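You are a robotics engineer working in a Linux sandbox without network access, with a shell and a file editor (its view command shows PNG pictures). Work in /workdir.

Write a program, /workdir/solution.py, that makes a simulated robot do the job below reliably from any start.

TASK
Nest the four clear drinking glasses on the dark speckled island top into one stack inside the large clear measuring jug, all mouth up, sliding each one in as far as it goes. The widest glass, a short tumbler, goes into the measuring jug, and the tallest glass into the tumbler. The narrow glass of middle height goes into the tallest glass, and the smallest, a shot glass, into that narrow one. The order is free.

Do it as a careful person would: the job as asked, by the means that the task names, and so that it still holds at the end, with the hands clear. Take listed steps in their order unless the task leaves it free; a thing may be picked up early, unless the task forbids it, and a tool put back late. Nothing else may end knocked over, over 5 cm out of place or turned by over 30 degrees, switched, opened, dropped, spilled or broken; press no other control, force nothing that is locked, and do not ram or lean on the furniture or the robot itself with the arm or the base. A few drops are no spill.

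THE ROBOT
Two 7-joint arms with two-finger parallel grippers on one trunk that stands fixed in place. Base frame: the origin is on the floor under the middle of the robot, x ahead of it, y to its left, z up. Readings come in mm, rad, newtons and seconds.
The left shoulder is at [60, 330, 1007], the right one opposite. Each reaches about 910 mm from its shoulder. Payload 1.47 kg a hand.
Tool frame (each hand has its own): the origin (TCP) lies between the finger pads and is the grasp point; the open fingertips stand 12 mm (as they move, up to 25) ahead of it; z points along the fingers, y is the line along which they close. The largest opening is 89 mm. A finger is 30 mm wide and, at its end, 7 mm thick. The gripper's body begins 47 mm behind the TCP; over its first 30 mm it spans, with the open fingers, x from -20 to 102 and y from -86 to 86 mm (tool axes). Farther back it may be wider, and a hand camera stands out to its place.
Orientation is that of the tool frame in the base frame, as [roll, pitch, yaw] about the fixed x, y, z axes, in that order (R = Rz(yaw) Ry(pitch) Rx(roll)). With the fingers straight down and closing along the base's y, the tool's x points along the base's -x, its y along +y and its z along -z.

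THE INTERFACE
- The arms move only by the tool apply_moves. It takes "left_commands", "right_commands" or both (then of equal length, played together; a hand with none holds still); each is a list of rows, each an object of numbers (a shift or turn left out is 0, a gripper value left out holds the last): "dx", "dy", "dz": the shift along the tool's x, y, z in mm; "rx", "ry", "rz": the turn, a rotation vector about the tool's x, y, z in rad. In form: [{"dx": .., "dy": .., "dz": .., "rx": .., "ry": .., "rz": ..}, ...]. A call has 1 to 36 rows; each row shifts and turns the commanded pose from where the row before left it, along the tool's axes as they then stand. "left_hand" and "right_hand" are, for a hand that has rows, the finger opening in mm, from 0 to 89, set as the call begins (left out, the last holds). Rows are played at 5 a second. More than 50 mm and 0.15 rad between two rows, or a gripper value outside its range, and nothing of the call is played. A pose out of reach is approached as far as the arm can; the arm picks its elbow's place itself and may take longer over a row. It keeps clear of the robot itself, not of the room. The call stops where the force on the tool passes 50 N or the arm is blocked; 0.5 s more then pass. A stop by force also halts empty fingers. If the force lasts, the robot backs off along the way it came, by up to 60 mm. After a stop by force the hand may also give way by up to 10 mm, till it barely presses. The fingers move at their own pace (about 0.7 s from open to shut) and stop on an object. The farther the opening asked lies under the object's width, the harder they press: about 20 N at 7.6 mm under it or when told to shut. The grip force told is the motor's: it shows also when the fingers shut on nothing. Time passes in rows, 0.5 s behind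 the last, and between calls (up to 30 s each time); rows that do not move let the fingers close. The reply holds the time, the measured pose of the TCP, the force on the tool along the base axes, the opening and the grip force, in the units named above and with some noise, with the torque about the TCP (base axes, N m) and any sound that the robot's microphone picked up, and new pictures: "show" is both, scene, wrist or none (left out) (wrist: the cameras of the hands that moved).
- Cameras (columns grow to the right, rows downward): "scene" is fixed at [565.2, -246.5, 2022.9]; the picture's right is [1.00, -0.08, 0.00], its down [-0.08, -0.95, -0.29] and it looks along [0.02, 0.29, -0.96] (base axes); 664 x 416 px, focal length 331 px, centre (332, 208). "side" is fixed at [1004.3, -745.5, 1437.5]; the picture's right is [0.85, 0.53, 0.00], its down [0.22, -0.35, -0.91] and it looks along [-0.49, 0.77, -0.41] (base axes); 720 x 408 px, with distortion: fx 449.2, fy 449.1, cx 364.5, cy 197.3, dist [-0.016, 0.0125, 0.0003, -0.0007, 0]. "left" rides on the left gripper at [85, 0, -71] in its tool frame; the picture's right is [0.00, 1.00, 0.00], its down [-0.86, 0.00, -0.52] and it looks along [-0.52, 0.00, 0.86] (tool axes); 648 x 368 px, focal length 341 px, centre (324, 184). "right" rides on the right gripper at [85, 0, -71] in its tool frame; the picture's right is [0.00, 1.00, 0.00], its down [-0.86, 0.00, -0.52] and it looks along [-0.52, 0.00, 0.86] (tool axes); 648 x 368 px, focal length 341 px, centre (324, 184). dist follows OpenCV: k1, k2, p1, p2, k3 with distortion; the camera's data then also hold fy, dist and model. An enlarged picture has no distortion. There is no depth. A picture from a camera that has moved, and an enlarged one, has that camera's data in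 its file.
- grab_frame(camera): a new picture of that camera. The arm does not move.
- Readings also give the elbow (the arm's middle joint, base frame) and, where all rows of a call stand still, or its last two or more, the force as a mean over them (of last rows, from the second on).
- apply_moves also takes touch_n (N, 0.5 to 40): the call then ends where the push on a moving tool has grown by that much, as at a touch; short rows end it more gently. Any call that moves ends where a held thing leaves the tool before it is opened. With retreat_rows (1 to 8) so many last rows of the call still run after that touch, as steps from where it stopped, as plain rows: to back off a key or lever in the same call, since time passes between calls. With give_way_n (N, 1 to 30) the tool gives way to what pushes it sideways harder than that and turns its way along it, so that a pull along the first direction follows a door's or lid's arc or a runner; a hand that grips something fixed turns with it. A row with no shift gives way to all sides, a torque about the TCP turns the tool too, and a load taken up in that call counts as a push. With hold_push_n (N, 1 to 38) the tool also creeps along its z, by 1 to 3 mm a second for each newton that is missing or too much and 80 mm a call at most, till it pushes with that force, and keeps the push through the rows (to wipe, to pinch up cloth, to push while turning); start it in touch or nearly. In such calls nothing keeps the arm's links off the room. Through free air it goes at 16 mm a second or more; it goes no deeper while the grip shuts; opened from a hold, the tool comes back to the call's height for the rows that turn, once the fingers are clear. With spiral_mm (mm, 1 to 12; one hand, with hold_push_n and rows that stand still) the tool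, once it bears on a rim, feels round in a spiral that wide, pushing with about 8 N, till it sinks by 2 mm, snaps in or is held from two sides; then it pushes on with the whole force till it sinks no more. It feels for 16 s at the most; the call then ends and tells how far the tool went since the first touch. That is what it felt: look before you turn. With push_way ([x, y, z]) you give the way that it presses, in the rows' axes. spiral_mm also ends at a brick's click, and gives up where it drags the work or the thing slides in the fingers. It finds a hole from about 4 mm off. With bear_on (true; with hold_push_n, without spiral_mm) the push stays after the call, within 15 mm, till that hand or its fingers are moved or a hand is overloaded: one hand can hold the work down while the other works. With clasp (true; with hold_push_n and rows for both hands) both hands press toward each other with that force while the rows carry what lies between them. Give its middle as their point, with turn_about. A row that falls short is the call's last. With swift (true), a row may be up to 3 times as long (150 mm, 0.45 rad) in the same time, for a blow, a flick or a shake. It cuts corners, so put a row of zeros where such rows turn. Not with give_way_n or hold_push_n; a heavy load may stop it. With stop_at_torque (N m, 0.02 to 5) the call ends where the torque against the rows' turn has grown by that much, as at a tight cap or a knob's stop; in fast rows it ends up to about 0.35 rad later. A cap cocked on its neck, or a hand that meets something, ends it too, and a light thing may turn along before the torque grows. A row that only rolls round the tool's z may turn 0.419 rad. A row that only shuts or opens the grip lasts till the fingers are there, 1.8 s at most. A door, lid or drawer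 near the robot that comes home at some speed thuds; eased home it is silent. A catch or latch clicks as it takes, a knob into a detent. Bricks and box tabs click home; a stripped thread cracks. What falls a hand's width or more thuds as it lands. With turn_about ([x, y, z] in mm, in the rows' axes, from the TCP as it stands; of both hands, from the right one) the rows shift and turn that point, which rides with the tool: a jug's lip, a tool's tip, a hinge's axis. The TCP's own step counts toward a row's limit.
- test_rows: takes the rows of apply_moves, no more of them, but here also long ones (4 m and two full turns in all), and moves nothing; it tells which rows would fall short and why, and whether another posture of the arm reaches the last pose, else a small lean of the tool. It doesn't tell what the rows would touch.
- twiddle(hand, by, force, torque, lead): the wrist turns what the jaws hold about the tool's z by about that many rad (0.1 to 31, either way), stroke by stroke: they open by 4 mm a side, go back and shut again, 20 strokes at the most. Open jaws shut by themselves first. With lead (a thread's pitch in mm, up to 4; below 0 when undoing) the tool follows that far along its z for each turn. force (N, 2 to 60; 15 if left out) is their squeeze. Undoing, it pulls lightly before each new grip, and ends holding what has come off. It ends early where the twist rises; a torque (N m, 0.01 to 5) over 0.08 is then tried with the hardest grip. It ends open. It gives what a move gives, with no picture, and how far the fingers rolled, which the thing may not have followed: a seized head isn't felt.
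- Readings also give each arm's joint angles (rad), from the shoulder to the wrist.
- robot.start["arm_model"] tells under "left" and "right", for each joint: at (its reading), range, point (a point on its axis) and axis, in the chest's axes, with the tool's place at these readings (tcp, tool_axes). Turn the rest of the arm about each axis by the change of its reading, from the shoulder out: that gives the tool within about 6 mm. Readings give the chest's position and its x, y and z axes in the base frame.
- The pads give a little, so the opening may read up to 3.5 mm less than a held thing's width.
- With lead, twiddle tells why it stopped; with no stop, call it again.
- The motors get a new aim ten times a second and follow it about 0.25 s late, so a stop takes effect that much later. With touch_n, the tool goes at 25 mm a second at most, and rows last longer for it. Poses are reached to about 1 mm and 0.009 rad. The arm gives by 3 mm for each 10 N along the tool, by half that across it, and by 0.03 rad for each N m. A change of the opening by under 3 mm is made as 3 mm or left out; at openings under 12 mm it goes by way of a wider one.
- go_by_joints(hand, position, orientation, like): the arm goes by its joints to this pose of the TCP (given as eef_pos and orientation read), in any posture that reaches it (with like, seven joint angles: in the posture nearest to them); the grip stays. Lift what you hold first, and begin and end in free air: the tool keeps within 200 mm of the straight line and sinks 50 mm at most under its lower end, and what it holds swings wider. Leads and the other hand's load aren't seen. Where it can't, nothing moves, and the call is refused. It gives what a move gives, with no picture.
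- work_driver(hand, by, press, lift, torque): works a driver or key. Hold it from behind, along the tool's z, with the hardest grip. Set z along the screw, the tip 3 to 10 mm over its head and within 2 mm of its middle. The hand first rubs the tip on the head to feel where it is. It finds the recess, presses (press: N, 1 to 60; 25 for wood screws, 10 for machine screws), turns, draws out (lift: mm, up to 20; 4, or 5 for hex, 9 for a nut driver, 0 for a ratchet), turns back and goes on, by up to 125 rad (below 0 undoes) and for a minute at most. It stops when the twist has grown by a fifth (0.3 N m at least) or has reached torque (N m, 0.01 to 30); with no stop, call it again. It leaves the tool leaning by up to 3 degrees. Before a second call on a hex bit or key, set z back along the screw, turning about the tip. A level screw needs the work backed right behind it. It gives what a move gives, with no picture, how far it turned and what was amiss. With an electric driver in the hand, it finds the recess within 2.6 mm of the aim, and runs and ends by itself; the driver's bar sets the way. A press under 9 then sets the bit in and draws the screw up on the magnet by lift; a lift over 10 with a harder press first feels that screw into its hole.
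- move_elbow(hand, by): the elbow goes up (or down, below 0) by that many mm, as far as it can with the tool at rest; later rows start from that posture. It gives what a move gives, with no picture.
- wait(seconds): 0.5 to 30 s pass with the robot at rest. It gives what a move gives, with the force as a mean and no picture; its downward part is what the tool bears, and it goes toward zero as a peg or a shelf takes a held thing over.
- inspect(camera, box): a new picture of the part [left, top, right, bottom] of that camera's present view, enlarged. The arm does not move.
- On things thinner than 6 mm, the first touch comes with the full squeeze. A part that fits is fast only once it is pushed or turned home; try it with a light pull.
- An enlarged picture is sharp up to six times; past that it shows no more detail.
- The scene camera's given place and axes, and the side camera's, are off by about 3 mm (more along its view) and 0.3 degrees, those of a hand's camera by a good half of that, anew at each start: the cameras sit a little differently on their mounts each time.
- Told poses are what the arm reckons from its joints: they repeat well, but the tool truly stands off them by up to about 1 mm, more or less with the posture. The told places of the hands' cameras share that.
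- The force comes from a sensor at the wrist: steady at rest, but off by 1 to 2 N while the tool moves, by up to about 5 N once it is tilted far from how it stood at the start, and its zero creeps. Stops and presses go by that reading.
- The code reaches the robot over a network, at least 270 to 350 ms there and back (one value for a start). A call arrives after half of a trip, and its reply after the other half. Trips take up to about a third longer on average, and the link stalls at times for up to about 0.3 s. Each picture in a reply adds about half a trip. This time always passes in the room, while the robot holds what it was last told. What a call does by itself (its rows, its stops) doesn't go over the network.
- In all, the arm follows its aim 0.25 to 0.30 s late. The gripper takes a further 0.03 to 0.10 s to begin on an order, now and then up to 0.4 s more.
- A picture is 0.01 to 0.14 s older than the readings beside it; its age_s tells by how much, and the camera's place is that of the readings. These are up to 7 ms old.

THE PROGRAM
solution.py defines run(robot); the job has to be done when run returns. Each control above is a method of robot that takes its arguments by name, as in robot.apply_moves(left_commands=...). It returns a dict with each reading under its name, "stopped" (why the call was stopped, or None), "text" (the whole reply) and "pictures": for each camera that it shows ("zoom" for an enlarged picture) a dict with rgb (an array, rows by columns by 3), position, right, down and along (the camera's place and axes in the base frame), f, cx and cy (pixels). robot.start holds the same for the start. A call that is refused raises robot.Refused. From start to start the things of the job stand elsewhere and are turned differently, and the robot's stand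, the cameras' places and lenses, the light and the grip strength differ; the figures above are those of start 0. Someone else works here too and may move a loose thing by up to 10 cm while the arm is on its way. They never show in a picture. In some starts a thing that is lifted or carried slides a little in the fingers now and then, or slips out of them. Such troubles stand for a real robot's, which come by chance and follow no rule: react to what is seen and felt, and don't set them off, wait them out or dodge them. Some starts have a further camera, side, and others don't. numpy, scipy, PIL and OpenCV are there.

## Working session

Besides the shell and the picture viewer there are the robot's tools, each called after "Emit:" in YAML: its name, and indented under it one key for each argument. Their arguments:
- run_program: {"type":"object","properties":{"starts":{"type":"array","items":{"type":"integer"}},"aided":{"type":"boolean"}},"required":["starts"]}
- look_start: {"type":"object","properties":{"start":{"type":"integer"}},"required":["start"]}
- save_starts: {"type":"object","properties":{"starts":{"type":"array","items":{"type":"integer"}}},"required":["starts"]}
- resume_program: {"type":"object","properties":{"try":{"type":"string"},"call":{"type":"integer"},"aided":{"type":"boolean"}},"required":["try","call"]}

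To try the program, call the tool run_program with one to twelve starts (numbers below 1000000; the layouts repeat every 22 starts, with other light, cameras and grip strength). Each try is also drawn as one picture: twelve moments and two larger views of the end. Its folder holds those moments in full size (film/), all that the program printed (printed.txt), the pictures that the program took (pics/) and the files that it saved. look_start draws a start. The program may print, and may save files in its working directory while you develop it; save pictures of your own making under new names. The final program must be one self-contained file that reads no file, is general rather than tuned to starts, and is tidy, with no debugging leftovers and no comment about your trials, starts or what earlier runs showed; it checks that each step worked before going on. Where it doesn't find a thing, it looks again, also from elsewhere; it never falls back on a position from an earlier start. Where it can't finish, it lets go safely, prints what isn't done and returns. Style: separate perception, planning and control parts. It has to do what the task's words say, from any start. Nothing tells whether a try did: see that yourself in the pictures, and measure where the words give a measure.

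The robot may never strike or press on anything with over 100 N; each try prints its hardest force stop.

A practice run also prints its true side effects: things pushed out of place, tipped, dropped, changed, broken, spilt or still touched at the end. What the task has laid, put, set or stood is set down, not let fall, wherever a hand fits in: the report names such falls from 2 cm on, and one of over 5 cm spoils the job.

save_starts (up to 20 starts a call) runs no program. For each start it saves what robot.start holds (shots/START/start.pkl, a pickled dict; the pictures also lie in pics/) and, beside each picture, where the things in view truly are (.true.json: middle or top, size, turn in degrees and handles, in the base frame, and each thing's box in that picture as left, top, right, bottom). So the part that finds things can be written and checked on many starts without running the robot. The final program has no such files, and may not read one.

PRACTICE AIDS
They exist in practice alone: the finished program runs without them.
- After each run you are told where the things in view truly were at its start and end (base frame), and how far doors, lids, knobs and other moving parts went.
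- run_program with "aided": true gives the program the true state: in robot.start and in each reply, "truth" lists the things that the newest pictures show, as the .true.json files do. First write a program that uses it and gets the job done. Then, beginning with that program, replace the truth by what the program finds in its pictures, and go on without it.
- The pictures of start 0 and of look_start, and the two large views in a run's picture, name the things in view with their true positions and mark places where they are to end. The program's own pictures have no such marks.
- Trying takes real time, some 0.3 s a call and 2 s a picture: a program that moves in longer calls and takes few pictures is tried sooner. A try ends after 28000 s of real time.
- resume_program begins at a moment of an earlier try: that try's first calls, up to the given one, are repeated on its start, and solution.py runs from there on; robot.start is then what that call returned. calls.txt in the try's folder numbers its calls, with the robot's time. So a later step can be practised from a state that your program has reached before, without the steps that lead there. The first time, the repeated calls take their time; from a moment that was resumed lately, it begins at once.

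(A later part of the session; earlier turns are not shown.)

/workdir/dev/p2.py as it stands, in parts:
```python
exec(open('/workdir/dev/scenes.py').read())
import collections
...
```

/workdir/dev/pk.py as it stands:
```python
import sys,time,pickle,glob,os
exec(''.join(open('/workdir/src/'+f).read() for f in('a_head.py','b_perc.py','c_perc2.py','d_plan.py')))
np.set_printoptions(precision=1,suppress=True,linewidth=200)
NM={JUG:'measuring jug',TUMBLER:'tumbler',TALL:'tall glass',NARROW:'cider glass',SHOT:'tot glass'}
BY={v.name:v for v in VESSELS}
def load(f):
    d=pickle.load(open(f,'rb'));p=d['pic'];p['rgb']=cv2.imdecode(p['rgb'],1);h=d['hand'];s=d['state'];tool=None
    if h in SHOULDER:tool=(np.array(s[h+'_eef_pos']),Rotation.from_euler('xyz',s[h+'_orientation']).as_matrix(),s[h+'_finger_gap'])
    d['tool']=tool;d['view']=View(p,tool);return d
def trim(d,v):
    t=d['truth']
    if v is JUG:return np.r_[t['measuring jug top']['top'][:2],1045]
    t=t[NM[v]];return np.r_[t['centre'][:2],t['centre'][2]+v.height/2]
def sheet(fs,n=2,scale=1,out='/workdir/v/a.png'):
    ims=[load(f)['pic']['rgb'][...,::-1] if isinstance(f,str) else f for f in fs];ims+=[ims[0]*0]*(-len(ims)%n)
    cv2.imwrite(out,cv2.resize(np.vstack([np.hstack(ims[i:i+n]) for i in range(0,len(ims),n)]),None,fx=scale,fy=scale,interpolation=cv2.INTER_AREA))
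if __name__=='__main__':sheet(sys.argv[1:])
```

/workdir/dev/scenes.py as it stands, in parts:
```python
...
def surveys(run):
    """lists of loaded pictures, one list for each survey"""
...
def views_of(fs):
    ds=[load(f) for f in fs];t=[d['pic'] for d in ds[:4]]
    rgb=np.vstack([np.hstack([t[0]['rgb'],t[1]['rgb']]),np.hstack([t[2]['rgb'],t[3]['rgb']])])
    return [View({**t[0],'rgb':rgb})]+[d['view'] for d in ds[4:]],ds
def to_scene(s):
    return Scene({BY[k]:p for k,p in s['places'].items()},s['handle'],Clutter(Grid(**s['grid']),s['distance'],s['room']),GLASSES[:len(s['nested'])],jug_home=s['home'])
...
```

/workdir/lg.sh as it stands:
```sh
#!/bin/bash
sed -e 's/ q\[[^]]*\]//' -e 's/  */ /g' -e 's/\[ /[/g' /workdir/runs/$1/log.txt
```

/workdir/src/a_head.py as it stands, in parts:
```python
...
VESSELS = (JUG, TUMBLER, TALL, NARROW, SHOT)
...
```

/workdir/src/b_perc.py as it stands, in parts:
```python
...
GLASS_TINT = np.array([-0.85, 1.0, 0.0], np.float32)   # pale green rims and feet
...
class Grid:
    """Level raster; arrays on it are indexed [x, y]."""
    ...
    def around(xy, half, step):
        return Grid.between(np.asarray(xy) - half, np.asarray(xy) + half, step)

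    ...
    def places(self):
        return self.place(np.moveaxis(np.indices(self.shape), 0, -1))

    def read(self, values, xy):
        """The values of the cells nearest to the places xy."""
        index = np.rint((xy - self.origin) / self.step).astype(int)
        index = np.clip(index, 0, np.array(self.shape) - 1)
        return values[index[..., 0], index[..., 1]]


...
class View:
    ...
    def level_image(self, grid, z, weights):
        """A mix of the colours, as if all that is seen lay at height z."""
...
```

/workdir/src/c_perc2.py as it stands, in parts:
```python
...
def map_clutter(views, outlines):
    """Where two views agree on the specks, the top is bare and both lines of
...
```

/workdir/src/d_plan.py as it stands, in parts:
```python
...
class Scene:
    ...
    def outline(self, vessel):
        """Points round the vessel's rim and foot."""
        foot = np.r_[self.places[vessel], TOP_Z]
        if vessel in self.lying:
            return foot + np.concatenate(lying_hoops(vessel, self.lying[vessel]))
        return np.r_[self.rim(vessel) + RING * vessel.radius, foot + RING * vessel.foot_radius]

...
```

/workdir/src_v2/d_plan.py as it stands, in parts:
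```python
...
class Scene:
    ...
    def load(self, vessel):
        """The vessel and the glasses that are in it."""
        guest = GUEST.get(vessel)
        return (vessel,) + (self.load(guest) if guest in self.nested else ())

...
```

Emit:
run_program:
  starts: [44,45,2,4,12,18,14,17]
  aided: true

```text
start 44: the program ran to its end; ended at 482 s after 205 calls; force stops 0; side effects: measuring jug was pushed out of place; measuring jug is still touched; picture: runs/019_start44/film.png
truly, at the start (base frame, mm): tumbler middle [513.0, 159.0, 950.0], turned 97.0 degrees; measuring jug top [895.0, 61.0, 904.0], turned 33.0 degrees; tall glass middle [626.0, -320.0, 970.0], turned -148.0 degrees; tumbler top [513.0, 159.0, 908.0], turned 97.0 degrees; cider glass middle [565.0, 404.0, 955.0], turned 106.0 degrees; tall glass top [626.0, -320.0, 908.0], turned -148.0 degrees; tot glass middle [911.0, -86.0, 938.0], turned -109.0 degrees; cider glass top [565.0, 404.0, 908.0], turned 106.0 degrees
truly, at the end (base frame, mm): tumbler middle [513.0, 159.0, 950.0], turned 97.0 degrees; measuring jug top [286.0, 457.0, 1129.0], turned 95.0 degrees; tall glass middle [626.0, -320.0, 970.0], turned -148.0 degrees; tumbler top [513.0, 159.0, 908.0], turned 97.0 degrees; cider glass middle [627.0, 411.0, 955.0], turned 65.0 degrees; tall glass top [626.0, -320.0, 908.0], turned -148.0 degrees; tot glass middle [911.0, -86.0, 938.0], turned -109.0 degrees; cider glass top [627.0, 411.0, 908.0], turned 65.0 degrees; measuring jug middle [318.0, 493.0, 1180.0], turned 95.0 degrees
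truly, parts that move: napkin drawer slides from 0 (shut) to 257 (open) mm: 0 at the start, 0 to 0 on the way, 0 at the end; pepper mill top turns from 0 (shut) to 360 (open) degrees: -0 at the start, -0 to -0 on the way, -0 at the end
The test tips narrow glass 79
Looking again: the measuring jug is not in the hand.
Stopping: the measuring jug is nowhere to be seen.
Not done: the tumbler is not in the measuring jug.
Not done: the tall glass is not in the tumbler.
Not done: the narrow glass is not in the tall glass.
Not done: the shot glass is not in the narrow glass.
Not done: the measuring jug is not back in its place.

start 45: the program ran to its end; ended at 1167 s after 502 calls; force stops 0; side effects: none; picture: runs/019_start45/film.png
truly, at the start (base frame, mm): tumbler middle [580.0, -28.0, 950.0], turned -94.0 degrees; measuring jug top [799.0, 55.0, 904.0], turned 172.0 degrees; tall glass middle [726.0, -231.0, 970.0], turned 132.0 degrees; tumbler top [580.0, -28.0, 908.0], turned -94.0 degrees; cider glass middle [579.0, 393.0, 955.0], turned -29.0 degrees; tall glass top [726.0, -231.0, 908.0], turned 132.0 degrees; tot glass middle [863.0, -167.0, 938.0], turned -149.0 degrees; cider glass top [579.0, 393.0, 908.0], turned -29.0 degrees
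truly, at the end (base frame, mm): tumbler middle [810.0, 54.0, 954.0], turned 160.0 degrees; measuring jug top [798.0, 56.0, 904.0], turned 172.0 degrees; tall glass middle [809.0, 53.0, 989.0], turned 156.0 degrees; tumbler top [810.0, 54.0, 912.0], turned 160.0 degrees; cider glass middle [809.0, 53.0, 996.0], turned -58.0 degrees; tall glass top [810.0, 54.0, 927.0], turned 156.0 degrees; tot glass middle [809.0, 53.0, 1019.0], turned 87.0 degrees; cider glass top [810.0, 53.0, 949.0], turned -58.0 degrees
truly, parts that move: string drawer slides from 0 (shut) to 257 (open) mm: 0 at the start, 0 to 0 on the way, 0 at the end; baking spoon drawer slides from 0 (shut) to 257 (open) mm: 0 at the start, 0 to 0 on the way, 0 at the end; pepper mill top turns from 0 (shut) to 360 (open) degrees: -0 at the start, -0 to -0 on the way, -0 at the end; napkin drawer slides from 0 (shut) to 257 (open) mm: 0 at the start, 0 to 0 on the way, 0 at the end
The test tips tumbler 81
Looking again: stopped in row 10 (right hand): the held thing left the tool; the commanded pose is now the measured one.
Looking again: stopped in row 6 (left hand): the held thing left the tool; the commanded pose is now the measured one.
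Looking again: the shot glass has slid in the fingers.

start 2: the program ran to its end; ended at 360 s after 160 calls; force stops 0; side effects: tall glass tipped; tot glass broken; picture: runs/019_start2/film.png
truly, at the start (base frame, mm): tumbler middle [578.0, 78.0, 950.0], turned 100.0 degrees; measuring jug top [782.0, 43.0, 904.0], turned -20.0 degrees; tall glass middle [738.0, -254.0, 970.0], turned 84.0 degrees; tumbler top [578.0, 78.0, 908.0], turned 100.0 degrees; cider glass middle [636.0, 531.0, 955.0], turned 180.0 degrees; tall glass top [738.0, -254.0, 908.0], turned 84.0 degrees; tot glass middle [773.0, -109.0, 938.0], turned -144.0 degrees; cider glass top [636.0, 531.0, 908.0], turned 180.0 degrees
truly, at the end (base frame, mm): tumbler middle [578.0, 78.0, 950.0], turned 100.0 degrees; measuring jug top [782.0, 43.0, 904.0], turned -20.0 degrees; tall glass middle [730.0, -133.0, 928.0], turned -137.0 degrees; tumbler top [578.0, 78.0, 908.0], turned 100.0 degrees; cider glass middle [636.0, 531.0, 955.0], turned 180.0 degrees; tall glass top [771.0, -180.0, 926.0], turned -137.0 degrees; tot glass middle [-51965.0, -4879.0, -59996.0], turned -106.0 degrees; cider glass top [636.0, 531.0, 908.0], turned 180.0 degrees
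truly, parts that move: baking spoon drawer slides from 0 (shut) to 257 (open) mm: 0 at the start, 0 to 0 on the way, 0 at the end; pepper mill top turns from 0 (shut) to 360 (open) degrees: -0 at the start, -0 to -0 on the way, -0 at the end; string drawer slides from 0 (shut) to 257 (open) mm: 0 at the start, 0 to 0 on the way, 0 at the end
The test tips tall glass 127
Looking again: the shot glass is not where it should be.
Stopping: the shot glass is nowhere to be seen.
Not done: the tumbler is not in the measuring jug.
Not done: the tall glass is not in the tumbler.
Not done: the narrow glass is not in the tall glass.
Not done: the shot glass is not in the narrow glass.

start 4: the program ran to its end; ended at 1003 s after 459 calls; force stops 0; side effects: none; picture: runs/019_start4/film.png
truly, at the start (base frame, mm): tumbler middle [528.0, 75.0, 950.0], turned -174.0 degrees; measuring jug top [862.0, -37.0, 904.0], turned 137.0 degrees; tall glass middle [513.0, -231.0, 970.0], turned -46.0 degrees; tumbler top [528.0, 75.0, 908.0], turned -174.0 degrees; cider glass middle [503.0, 483.0, 955.0], turned 78.0 degrees; tall glass top [513.0, -231.0, 908.0], turned -46.0 degrees; tot glass middle [736.0, -173.0, 938.0], turned 72.0 degrees; cider glass top [503.0, 483.0, 908.0], turned 78.0 degrees
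truly, at the end (base frame, mm): tumbler middle [866.0, -43.0, 954.0], turned 142.0 degrees; tall glass middle [867.0, -43.0, 990.0], turned -106.0 degrees; tumbler top [866.0, -43.0, 912.0], turned 142.0 degrees; cider glass middle [867.0, -43.0, 996.0], turned -2.0 degrees; tall glass top [866.0, -43.0, 927.0], turned -106.0 degrees; tot glass middle [867.0, -43.0, 1020.0], turned 68.0 degrees
truly, parts that move: string drawer slides from 0 (shut) to 257 (open) mm: 0 at the start, 0 to 0 on the way, 0 at the end; pepper mill top turns from 0 (shut) to 360 (open) degrees: -0 at the start, -0 to -0 on the way, -0 at the end; baking spoon drawer slides from 0 (shut) to 257 (open) mm: 0 at the start, 0 to 0 on the way, 0 at the end; napkin drawer slides from 0 (shut) to 257 (open) mm: 0 at the start, 0 to 0 on the way, 0 at the end
The test tips tumbler -5
Looking again: stopped in row 8 (right hand): the held thing left the tool; the commanded pose is now the measured one.
Looking again: stopped in row 6 (left hand): the held thing left the tool; the commanded pose is now the measured one.
Looking again: the left hand can't bring the narrow glass to its place.

start 12: the program ran to its end; ended at 696 s after 310 calls; force stops 0; side effects: none; picture: runs/019_start12/film.png
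truly, at the start (base frame, mm): tumbler middle [535.0, -10.0, 950.0], turned 76.0 degrees; measuring jug top [770.0, 61.0, 904.0], turned 178.0 degrees; tall glass middle [524.0, -332.0, 970.0], turned -119.0 degrees; tumbler top [535.0, -10.0, 908.0], turned 76.0 degrees; cider glass middle [586.0, 487.0, 955.0], turned -180.0 degrees; tall glass top [524.0, -332.0, 908.0], turned -119.0 degrees; tot glass middle [855.0, -145.0, 938.0], turned -157.0 degrees; cider glass top [586.0, 487.0, 908.0], turned -180.0 degrees
truly, at the end (base frame, mm): tumbler middle [774.0, 56.0, 954.0], turned 84.0 degrees; measuring jug top [771.0, 60.0, 904.0], turned 178.0 degrees; tall glass middle [774.0, 56.0, 989.0], turned -88.0 degrees; tumbler top [774.0, 56.0, 912.0], turned 84.0 degrees; cider glass middle [774.0, 56.0, 995.0], turned -47.0 degrees; tall glass top [774.0, 56.0, 927.0], turned -88.0 degrees; tot glass middle [774.0, 56.0, 1019.0], turned -157.0 degrees; cider glass top [774.0, 56.0, 948.0], turned -47.0 degrees
truly, parts that move: napkin drawer slides from 0 (shut) to 257 (open) mm: 0 at the start, 0 to 0 on the way, 0 at the end; pepper mill top turns from 0 (shut) to 360 (open) degrees: -0 at the start, -0 to -0 on the way, -0 at the end; string drawer slides from 0 (shut) to 257 (open) mm: 0 at the start, 0 to 0 on the way, 0 at the end
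The test tips narrow glass 46

start 18: the program ran to its end; ended at 587 s after 267 calls; force stops 0; side effects: none; picture: runs/019_start18/film.png
truly, at the start (base frame, mm): tumbler middle [602.0, 302.0, 950.0], turned -178.0 degrees; measuring jug top [772.0, 65.0, 904.0], turned -55.0 degrees; tall glass middle [514.0, -309.0, 970.0], turned 118.0 degrees; tumbler top [602.0, 302.0, 908.0], turned -178.0 degrees; cider glass middle [510.0, 566.0, 955.0], turned 28.0 degrees; tall glass top [514.0, -309.0, 908.0], turned 118.0 degrees; tot glass middle [845.0, -125.0, 938.0], turned 24.0 degrees; cider glass top [510.0, 566.0, 908.0], turned 28.0 degrees
truly, at the end (base frame, mm): tumbler middle [771.0, 66.0, 954.0], turned 165.0 degrees; measuring jug top [772.0, 65.0, 904.0], turned -54.0 degrees; tall glass middle [771.0, 66.0, 989.0], turned 134.0 degrees; tumbler top [771.0, 66.0, 912.0], turned 165.0 degrees; cider glass middle [771.0, 66.0, 997.0], turned -15.0 degrees; tall glass top [771.0, 66.0, 927.0], turned 134.0 degrees; tot glass middle [771.0, 66.0, 1020.0], turned 20.0 degrees; cider glass top [771.0, 66.0, 949.0], turned -15.0 degrees
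truly, parts that move: pepper mill top turns from 0 (shut) to 360 (open) degrees: -0 at the start, -0 to -0 on the way, -0 at the end; baking spoon drawer slides from 0 (shut) to 257 (open) mm: 0 at the start, 0 to 0 on the way, 0 at the end; string drawer slides from 0 (shut) to 257 (open) mm: 0 at the start, 0 to 0 on the way, 0 at the end
The test tips tall glass 22
Looking again: the narrow glass has slid in the fingers.

start 14: the program ran to its end; ended at 1210 s after 514 calls; force stops 0; side effects: none; picture: runs/019_start14/film.png
truly, at the start (base frame, mm): tumbler middle [578.0, -292.0, 950.0], turned -174.0 degrees; measuring jug top [550.0, -491.0, 904.0], turned 117.0 degrees; tall glass middle [221.0, -675.0, 970.0], turned 3.0 degrees; tumbler top [578.0, -292.0, 908.0], turned -174.0 degrees; cider glass middle [791.0, -123.0, 955.0], turned 168.0 degrees; tall glass top [221.0, -675.0, 908.0], turned 3.0 degrees; tot glass middle [438.0, -613.0, 938.0], turned 113.0 degrees; cider glass top [791.0, -123.0, 908.0], turned 168.0 degrees
truly, at the end (base frame, mm): tumbler middle [549.0, -489.0, 954.0], turned -139.0 degrees; measuring jug top [550.0, -491.0, 904.0], turned 117.0 degrees; tall glass middle [550.0, -489.0, 989.0], turned -25.0 degrees; tumbler top [549.0, -489.0, 912.0], turned -139.0 degrees; cider glass middle [550.0, -489.0, 996.0], turned 159.0 degrees; tot glass middle [550.0, -489.0, 1020.0], turned 123.0 degrees; measuring jug middle [543.0, -478.0, 972.0], turned 117.0 degrees
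truly, parts that move: baking spoon drawer slides from 0 (shut) to 257 (open) mm: 0 at the start, 0 to 0 on the way, 0 at the end; string drawer slides from 0 (shut) to 257 (open) mm: 0 at the start, 0 to 0 on the way, 0 at the end; pepper mill top turns from 0 (shut) to 360 (open) degrees: -0 at the start, -0 to -0 on the way, -0 at the end; napkin drawer slides from 0 (shut) to 257 (open) mm: 0 at the start, 0 to 0 on the way, 0 at the end
The test tips tall glass -9
Looking again: the fingers have met the tall glass.
Looking again: the fingers have met the tall glass.
Looking again: the fingers have met the tall glass.
Looking again: the fingers have met the tall glass.

start 17: the program ran to its end; ended at 1475 s after 639 calls; force stops 1, the hardest at 50 N; side effects: tot glass tipped; picture: runs/019_start17/film.png
truly, at the start (base frame, mm): tumbler middle [625.0, 102.0, 950.0], turned 177.0 degrees; measuring jug top [813.0, -89.0, 904.0], turned -60.0 degrees; tall glass middle [539.0, 4.0, 970.0], turned 7.0 degrees; tumbler top [625.0, 102.0, 908.0], turned 177.0 degrees; cider glass middle [540.0, 503.0, 955.0], turned 112.0 degrees; tall glass top [539.0, 4.0, 908.0], turned 7.0 degrees; tot glass middle [670.0, -200.0, 938.0], turned 180.0 degrees; cider glass top [540.0, 503.0, 908.0], turned 112.0 degrees
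truly, at the end (base frame, mm): tumbler middle [625.0, 102.0, 950.0], turned 177.0 degrees; measuring jug top [813.0, -89.0, 904.0], turned -60.0 degrees; tall glass middle [539.0, 4.0, 970.0], turned 7.0 degrees; tumbler top [625.0, 102.0, 908.0], turned 177.0 degrees; cider glass middle [540.0, 503.0, 955.0], turned 112.0 degrees; tall glass top [539.0, 4.0, 908.0], turned 7.0 degrees; tot glass middle [616.0, 258.0, 921.0], turned -121.0 degrees; cider glass top [540.0, 503.0, 908.0], turned 112.0 degrees
truly, parts that move: baking spoon drawer slides from 0 (shut) to 257 (open) mm: 0 at the start, 0 to 0 on the way, 0 at the end; string drawer slides from 0 (shut) to 257 (open) mm: 0 at the start, 0 to 0 on the way, 0 at the end; pepper mill top turns from 0 (shut) to 360 (open) degrees: -0 at the start, -0 to -0 on the way, -0 at the end
The test tips shot glass -177
Looking again: stopped in row 28 (left hand): the force on the tool passed its limit at 50 N (the readings are from after the stop); the commanded pose is now the measured one.
Looking again: the fingers have met the shot glass.
Looking again: the fingers have met the shot glass.
Looking again: the fingers have met the shot glass.
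Looking again: the fingers have met the shot glass.
Looking again: the fingers have met the shot glass.
Looking again: the fingers have met the shot glass.
Looking again: the fingers have met the shot glass.
Stopping: too much has gone amiss.
Not done: the tumbler is not in the measuring jug.
Not done: the tall glass is not in the tumbler.
Not done: the narrow glass is not in the tall glass.
Not done: the shot glass is not in the narrow glass.
```

```bash
cd /workdir && f(){ ./lg.sh $1 | grep -B$2 -A$3 -m${4:-1} "^Looking" | grep -v "overview\|look_at\|   survey\|^ survey" | sed -e 's/STOP stopped in.*/STOP/' | cut -c1-170; echo; }; f 019_start44 8 4; f 019_start2 16 2; ./lg.sh 019_start2 | grep -m2 "shot glass now" | cut -c1-250
```

```text
137 t333.1 grasp/feel l [900.7 118.6 1044.9] gap 31.3/0 F[2.3 -3. 1.8]
138 t334.8 grasp/set_gap l [900.8 117.3 1044.4] gap 8.8/28 F[2.6 -3.2 2.2] HELD [-5.7 -2.1 0.4] tilt 2
139 t336.1 lift/view l [900.8 117.3 1044.4] gap 8.8/28 F[2.5 -3. 2.3] HELD [-5.7 -2.1 0.4] tilt 2
 held [0. 0. 0.] tilt 0.0
140 t337.9 lift/go l [898.2 120. 1057. ] gap 8.2/28 F[2.5 -2.6 -2.2] HELD [-2.2 8.8 -3.2] tilt 4
141 t339.1 lift/view l [898.3 119.8 1057.2] gap 8.2/28 F[2.2 -2.5 -2.3] HELD [-2.4 9. -3.4] tilt 4
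 held [0. 0. 0.] tilt 0.0
142 t340.5 travel/go l [874.2 130.3 1059.4] gap 9.2/1 F[2.6 -1.7 -0.4] [measuring jug now [879 90 980 8 0]]
Looking again: the measuring jug is not in the hand.
143 t342.4 recover/withdraw l [874.2 128.7 1153.6] gap 7.5/28 F[2.4 -2.6 -2.1] HELD [-5.5 9.1 -4.8] tilt 3
144 t345.6 recover/withdraw l [731.9 175.5 1155. ] gap 7.5/28 F[2.4 -2.5 -2.1] HELD [-6.4 8.1 -5.2] tilt 3
145 t349.3 search/park l [320.9 548.2 1260.3] gap 7.5/28 F[0.1 -1. -1.7] [measuring jug now [317 489 1195 43 0]]

 locate shot glass moved 1.5 err [0.3 0.9]
 90 t206.0 grasp/feel r [772.4 -111.4 982.9] gap 71.3/0 F[-0.4 0.8 -0.1]
 91 t207.9 grasp/set_gap r [772.3 -110.8 982.9] gap 46.7/27 F[-0.2 0.4 -0.2] HELD [-0.5 0.9 1. ] tilt 0
 92 t209.0 lift/view r [772.3 -110.8 982.9] gap 46.7/27 F[-0.2 0.6 -0.2] HELD [-0.5 0.9 1. ] tilt 0
 held [-0.8 0.6 0. ] tilt 0.2
 93 t211.2 lift/go r [769.3 -113.3 1011.8] gap 46.7/28 F[0.1 0.9 -1.3] HELD [-0.8 0.6 0.1] tilt 0
 94 t212.3 lift/view r [769.3 -113.3 1011.7] gap 46.7/27 F[0. 0.9 -0.9] HELD [-0.8 0.6 0.2] tilt 0
 held [-0.8 1.3 0. ] tilt 0.2
 95 t214.6 travel/go r [769.9 -112.7 1061.6] gap 46.7/28 F[-0.2 0.5 -1.5] HELD [-1. 1.2 0.3] tilt 0
 96 t219.2 travel/go r [525.9 189.3 1010.6] gap 45.3/25 F[-0.6 0.7 -1.9] HELD [-2.4 0.8 0.3] tilt 2
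 97 t220.7 travel/feel r [524.7 188.3 998.4] gap 45.3/24 F[-0.3 0.6 -1.5] HELD [-2.3 0.7 0.5] tilt 2
 98 t223.8 lower/feel r [525.3 189.1 983.2] gap 45.3/24 F[-0.2 0.8 -0.1] HELD [-3.1 0.2 0.7] tilt 2 STOP touch
 99 t225.2 let_go/set_gap r [525.3 189.1 983.2] gap 55.7/0 F[-0.3 0.9 -0.4] [shot glass now [521 191 937 11 0]]
100 t226.6 co/check_placed r [524.7 189.6 1017. ] gap 55.7/0 F[0. 0.5 -0.7] [shot glass now [-51965 -4879 -59996 84 0]] SOUND heard: crash
101 t228.3 co/check_placed r [497.5 176.5 1060.7] gap 55.7/0 F[-0.2 0.7 -0.5]
102 t229.3 check_placed/view r [497.8 176.6 1060.6] gap 55.7/0 F[-0.2 0.6 -0.4]
Looking again: the shot glass is not where it should be.
103 t231.2 recover/withdraw r [497.6 176.6 1156.3] gap 55.7/0 F[-0.9 0.4 -0.5]
104 t233.0 recover/withdraw r [441.4 112.3 1156.3] gap 55.7/0 F[0. 0.4 -0.1]

 99 t225.2 let_go/set_gap r [525.3 189.1 983.2] gap 55.7/0 F[-0.3 0.9 -0.4] [shot glass now [521 191 937 11 0]]
100 t226.6 co/check_placed r [524.7 189.6 1017. ] gap 55.7/0 F[0. 0.5 -0.7] [shot glass now [-51965 -4879 -59996 84 0]] SOUND heard: crash
```

```bash
cd /workdir && for r in 019_start14 019_start17; do ./lg.sh $r | grep -E "^MOVE|^Look|grasp|pick_up|lying|lower|passed its" | sed -e 's/STOP stopped in.*/STOP/' -e "s/{'name.*'centre'//" -e "s/, 'size.*'yaw'//" -e "s/, 'foot.*//" | cut -c1-150 | head -22; echo; done; grep -B3 -m1 "passed its" runs/019_start17/log.txt | cut -c1-200
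```

```text
 lying tall glass [310. -695.] 351.0 : [310.0, -693.0, 928.0]: 77.0, 'tilt': 89
MOVE right tall glass[429 -751] L30 s0 sk-133,50 c13 $20 cpu 30
 88 t205.6 grasp/feel r [344.2 -700.8 937.1] gap 73.3/0 F[1.5 0.4 0.7]
 89 t207.3 grasp/set_gap r [344.6 -700.4 937.8] gap 59.9/28 F[1. 0.8 3.2] HELD [1. 0.2 -42.9] tilt 89
 90 t208.7 pick_up/go r [346.2 -701. 950.9] gap 59.9/28 F[1.5 0.2 -1.9] HELD [1.7 -0.6 -43. ] tilt 88
 93 t219.7 lower/feel r [395.5 -751.5 944.7] gap 59.9/28 F[-0.2 2. -3.2] HELD [0.5 -1.2 -43.8] tilt 88 STOP touch
 94 t221.1 pick_up/set_gap r [395.8 -751.9 947.5] gap 73.3/0 F[1.2 2.1 1.7] [tall glass now [431 -752 928 89 0]]
 95 t223.6 pick_up/withdraw r [394.6 -753.2 1152.2] gap 73.3/0 F[0.3 1.2 -0.8]
 96 t225.6 pick_up/withdraw r [372.1 -725.3 1153.8] gap 73.3/0 F[0.1 0.9 -0.5]
 lying tall glass [430. -752.5] 180.0 : [431.0, -752.0, 928.0]: -94.0, 'tilt': 89
MOVE right tall glass[600 -172] L-12 s0 sk-131,-25 c8 $27 cpu 52
152 t365.0 grasp/feel r [396. -753.1 939.8] gap 73.3/0 F[0.5 2.2 0.4] STOP touch
Looking again: the fingers have met the tall glass.
 lying tall glass [430. -752.5] 180.0 : [431.0, -752.0, 928.0]: -94.0, 'tilt': 89
MOVE right tall glass[600 -172] L-12 s0 sk-131,-25 c8 $30 cpu 74
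206 t503.7 grasp/feel r [395.2 -752.7 939.1] gap 73.3/0 F[0.9 0.8 -0.3] STOP touch
Looking again: the fingers have met the tall glass.
 lying tall glass [430. -752.5] 180.0 : [431.0, -752.0, 928.0]: -94.0, 'tilt': 89
MOVE right tall glass[600 -172] L-12 s0 sk-131,-25 c8 $33 cpu 92
260 t639.7 grasp/feel r [397. -752.8 938.7] gap 73.3/0 F[1.2 1.5 -0.5] STOP touch
Looking again: the fingers have met the tall glass.
 lying tall glass [430. -752.5] 180.0 : [431.0, -752.0, 928.0]: -94.0, 'tilt': 89

 lying shot glass [615. -215.] 195.0 : [615.0, -215.0, 922.0]: 110.0, 'tilt': 88
MOVE right shot glass[572 -109] L2 s0 sk3,0 c11 $17 cpu 35
 91 t211.8 grasp/feel r [603.1 -217.9 930.2] gap 59.1/0 F[-0.3 0.3 0. ]
 92 t213.5 grasp/set_gap r [603. -218. 930.5] gap 46.7/26 F[0. 0.4 -0.1] HELD [-0.1 -0.1 -15.4] tilt 88
 93 t215.1 pick_up/go r [600.2 -219.3 945.4] gap 46.7/25 F[-0.2 0.3 -1. ] HELD [0.7 -0.1 -16.3] tilt 88
 95 t220.4 lower/feel r [560.6 -114.3 930.5] gap 46.7/26 F[0. 0.4 -0.1] HELD [0.1 0.4 -15.4] tilt 88 STOP touch
 96 t221.8 pick_up/set_gap r [560.6 -114.3 930.5] gap 58.9/0 F[-0.1 0.5 -0.2] [shot glass now [572 -109 922 88 0]]
 97 t224.7 pick_up/withdraw r [559.5 -114.4 1155. ] gap 58.9/0 F[-0.4 0.3 0.2]
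 98 t226.8 pick_up/withdraw r [424. -173.4 1153.3] gap 58.9/0 F[-0.2 0.3 -0.2]
 lying shot glass [572.5 -110. ] 201.0 : [572.0, -109.0, 922.0]: 119.0, 'tilt': 88
MOVE left shot glass[614 253] L-20 s0 sk-118,0 c8 $33 cpu 55
154 t357.4 grasp/feel l [560.9 -114.7 930.1] gap 58.9/0 F[-0.2 0.3 0.4]
155 t359.4 grasp/set_gap l [560.6 -114.8 930.3] gap 46.0/26 F[-0.2 0.3 0.2] HELD [-0.2 -1.3 -15.2] tilt 88
156 t361.2 pick_up/go l [563.8 -113.4 945.4] gap 46.0/26 F[0. 0.3 -0.5] HELD [-0.8 -0.7 -15.3] tilt 88
157 t368.3 travel/go l [622.9 244.9 953.6] gap 46.0/25 F[-0.4 0.7 -0.7] HELD [3.2 1.7 -19.5] tilt 79 STOP
Looking again: stopped in row 28 (left hand): the force on the tool passed its limit at 50 N (the readings are from after the stop); the commanded pos
158 t369.8 lower/feel l [622.7 244. 951. ] gap 46.0/25 F[-0.1 0.3 -0.3] HELD [2.5 1.5 -18.9] tilt 80 STOP touch
 lying shot glass [625. 257.5] 354.0 : [625.0, 257.0, 921.0]: -96.0, 'tilt': 88
MOVE left shot glass[614 250] L2 s0 sk1,-25 c11 $17 cpu 78
219 t509.3 grasp/feel l [613.1 258.6 951.2] gap 59.1/0 F[1.2 0. 2.8] STOP touch
Looking again: the fingers have met the shot glass.
 lying shot glass [625. 257.5] 354.0 : [625.0, 257.0, 921.0]: -96.0, 'tilt': 88

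154 t357.4 grasp/feel l [ 560.9 -114.7  930.1] gap 58.9/0 F[-0.2  0.3  0.4] q[ 0.6  0.7  0.4  1.3 -0.6  1.2 -1.7]
155 t359.4 grasp/set_gap l [ 560.6 -114.8  930.3] gap 46.0/26 F[-0.2  0.3  0.2] q[ 0.6  0.7  0.4  1.3 -0.6  1.2 -1.7] HELD [ -0.2  -1.3 -15.2] tilt 88
156 t361.2 pick_up/go l [ 563.8 -113.4  945.4] gap 46.0/26 F[ 0.   0.3 -0.5] q[ 0.6  0.7  0.4  1.3 -0.6  1.2 -1.7] HELD [ -0.8  -0.7 -15.3] tilt 88
157 t368.3 travel/go l [622.9 244.9 953.6] gap 46.0/25 F[-0.4  0.7 -0.7] q[ 0.2  0.7 -0.   1.1 -0.   1.7 -0. ] HELD [  3.2   1.7 -19.5] tilt 79 STOP stopped in row 28 (left hand): the force on the too
```

```bash
cd /workdir && cat > dev/m2.py <<'E'
exec(open('/workdir/dev/scenes.py').read())
ims=[]
for a in sys.argv[1:]:
    run,n,x,y=a.split(',');n=int(n);xy=np.array([float(x),float(y)])
    views,ds=views_of(surveys('runs/'+run)[n]);s=pickle.load(open(sorted(glob.glob('runs/'+run+'/s*.pkl'))[n],'rb'))
    sc=replace(to_scene(s),lying={BY[k]:w for k,w in s.get('lying',{}).items()})
    c=map_clutter(views,[sc.outline(v) for v in VESSELS])
    g=Grid.around(xy,240,1.0)
    v=min(views[1:],key=lambda v:np.isnan(v.level_image(g,900,GLASS_TINT)).mean())
    im=np.stack([v.level_image(g,900,np.eye(3,dtype='f')[k]) for k in(2,1,0)],-1);ov=np.stack([views[0].level_image(g,900,np.eye(3,dtype='f')[k]) for k in(2,1,0)],-1)
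    im=np.clip(np.nan_to_num(np.where(np.isnan(ov),im,ov)),0,255).astype('u1')
    for m,col in((c.grid.read(c.room,g.places())>0,(0,255,0)),(c.grid.read(c.distance,g.places())==0,(0,0,255))):im[m&~ndimage.binary_erosion(m,border_value=1)]=col
    cv2.circle(im,(240,240),4,(255,0,255),-1);ims.append(im[::-1,::-1])
sheet(ims,3)
E
python dev/m2.py 019_start2,1,526,189 019_start14,2,396,-753 019_start17,2,623,245
```

```text
(no output)
```

View /workdir/v/a.png

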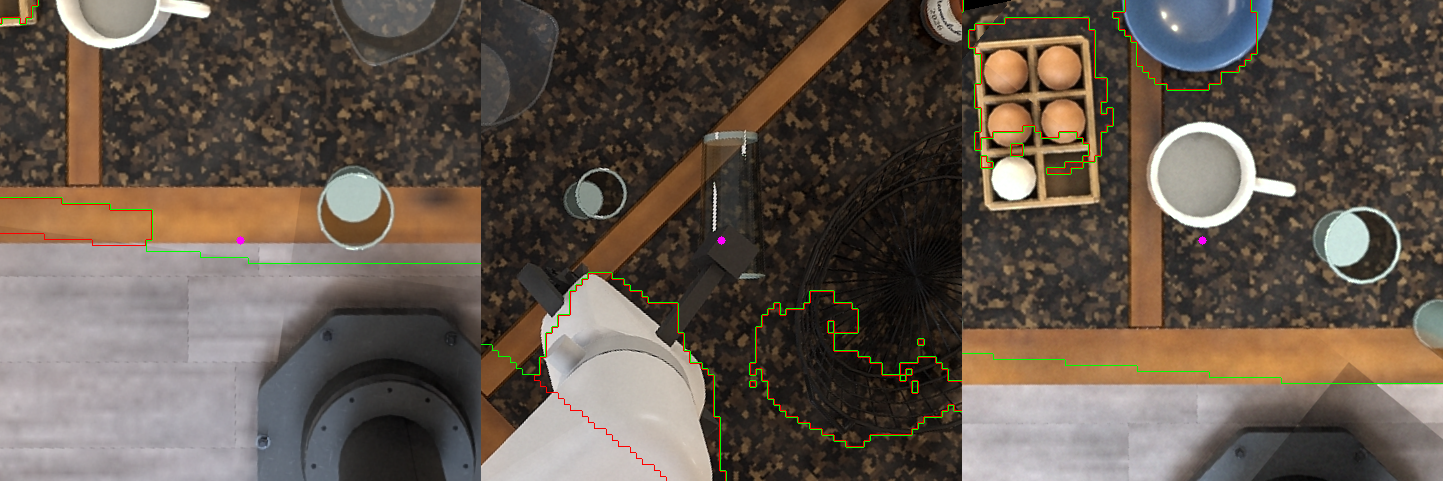

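```bash
cd /workdir && wc -l src/*.py dev/*.py && cat build.sh && cat src/a_head.py
```

```text
    87 src/a_head.py
   206 src/b_perc.py
   261 src/c_perc2.py
   673 src/d_plan.py
   516 src/e_ctrl.py
    62 dev/base.py
     6 dev/data.py
    18 dev/e1.py
   369 dev/e10.py
    20 dev/e2.py
    20 dev/e3.py
    23 dev/e4.py
    42 dev/e5.py
    44 dev/e6.py
    50 dev/e7.py
   196 dev/e8.py
    48 dev/e9.py
     6 dev/ed.py
    20 dev/fing.py
    12 dev/lay.py
    96 dev/log.py
     4 dev/ls.py
    34 dev/m1.py
    14 dev/m2.py
    32 dev/p1.py
    17 dev/p2.py
    17 dev/pk.py
    28 dev/scenes.py
    26 dev/t1.py
    26 dev/t10.py
    12 dev/t11.py
     8 dev/t12.py
    11 dev/t13.py
    25 dev/t2.py
    25 dev/t3.py
    10 dev/t4.py
    15 dev/t5.py
    16 dev/t6.py
    12 dev/t7.py
    22 dev/t8.py
    17 dev/t9.py
    25 dev/x1.py
  3171 total
#!/bin/bash
# build.sh final | dev | resurvey
cd /workdir
cat src/a_head.py src/b_perc.py src/c_perc2.py src/d_plan.py src/e_ctrl.py > solution.py
if [ "$1" != final ]; then cat dev/log.py >> solution.py; [ "$1" = resurvey ] && echo "RESURVEY=True" >> solution.py || echo "RESURVEY=False" >> solution.py; fi
python -c "import solution"
"""Nest four clear drinking glasses into one stack inside the measuring jug.

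Perception finds the vessels by their rims and feet and maps what else stands
on the island. Planning chooses the order of the moves and, for each, the hand,
its lean and its way. Control carries the moves out and checks every step by
sight and touch. Lengths are in mm and angles in degrees unless said otherwise.
"""

import copy
import itertools
from contextlib import suppress
from dataclasses import dataclass, field, replace
from functools import cache, partial

import cv2
import numpy as np
from scipy import ndimage
from scipy.spatial.transform import Rotation, Slerp

# ----------------------------------------------------------------------------
# The things of the job and the robot's build
# ----------------------------------------------------------------------------

TOP_Z = 900.0
BORDER_WIDTH = 56.0         # the plain wooden edge round the speckled top
CLUTTER_HEIGHT = 130.0      # allowed for any other thing on the island
OVERHANG = 45.0             # of such a thing beyond its foot, at the most
UP = np.array([0.0, 0.0, 1.0])


@dataclass(frozen=True)
class Vessel:
    name: str
    radius: float       # outside, at the rim
    foot_radius: float
    height: float
    seat: float         # its foot above the top, in the finished stack

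    @property
    def ring_radius(self):
        """Radius of the middle of the rim."""
        return self.radius - 1.7

    def radius_at(self, along):
        """Outer radius so far from its middle toward the mouth."""
        return np.interp(along / self.height, (-0.5, 0.5), (self.foot_radius, self.radius))


JUG = Vessel("measuring jug", 60.0, 50.0, 145.0, 0.0)
TUMBLER = Vessel("tumbler", 35.0, 28.0, 100.0, 4.0)
TALL = Vessel("tall glass", 31.0, 24.8, 140.0, 21.0)
NARROW = Vessel("narrow glass", 27.0, 21.6, 110.0, 42.0)
SHOT = Vessel("shot glass", 24.0, 19.2, 75.0, 83.0)
VESSELS = (JUG, TUMBLER, TALL, NARROW, SHOT)
GLASSES = VESSELS[1:]
HOST = dict(zip(GLASSES, VESSELS))
HANDLE_REACH, HANDLE_HEIGHT, SPOUT_REACH = 101.0, 132.0, 72.0
RIM_WIDTH = 3.0
FACET = 36.0                # a glass goes in deepest with its facets on its host's
JUG_WALL_WIDTH = 7.0        # between flat pads

SHOULDER = {"left": np.array([60.0, 330.0, 1007.0]),
            "right": np.array([60.0, -330.0, 1007.0])}
HAND_CAMERA = np.array([85.0, 0.0, -71.0])
FULL_GAP = 89.0
FINGER_HALF_WIDTH = 15.0


def fingertip(gap):
    """How far the fingertips stand ahead of the TCP; they swing on 55 mm links."""
    return np.sqrt(55.0 ** 2 - (gap / 2 - 9.0) ** 2) - 30.0


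def heading(angle):
    """Level unit vectors (x, y) that point along the given angles."""
    angle = np.radians(angle)
    return np.stack([np.cos(angle), np.sin(angle)], axis=-1)


def bearing(vector):
    return float(np.degrees(np.arctan2(vector[1], vector[0])))


def length(vector):
    return float(np.linalg.norm(vector))
```

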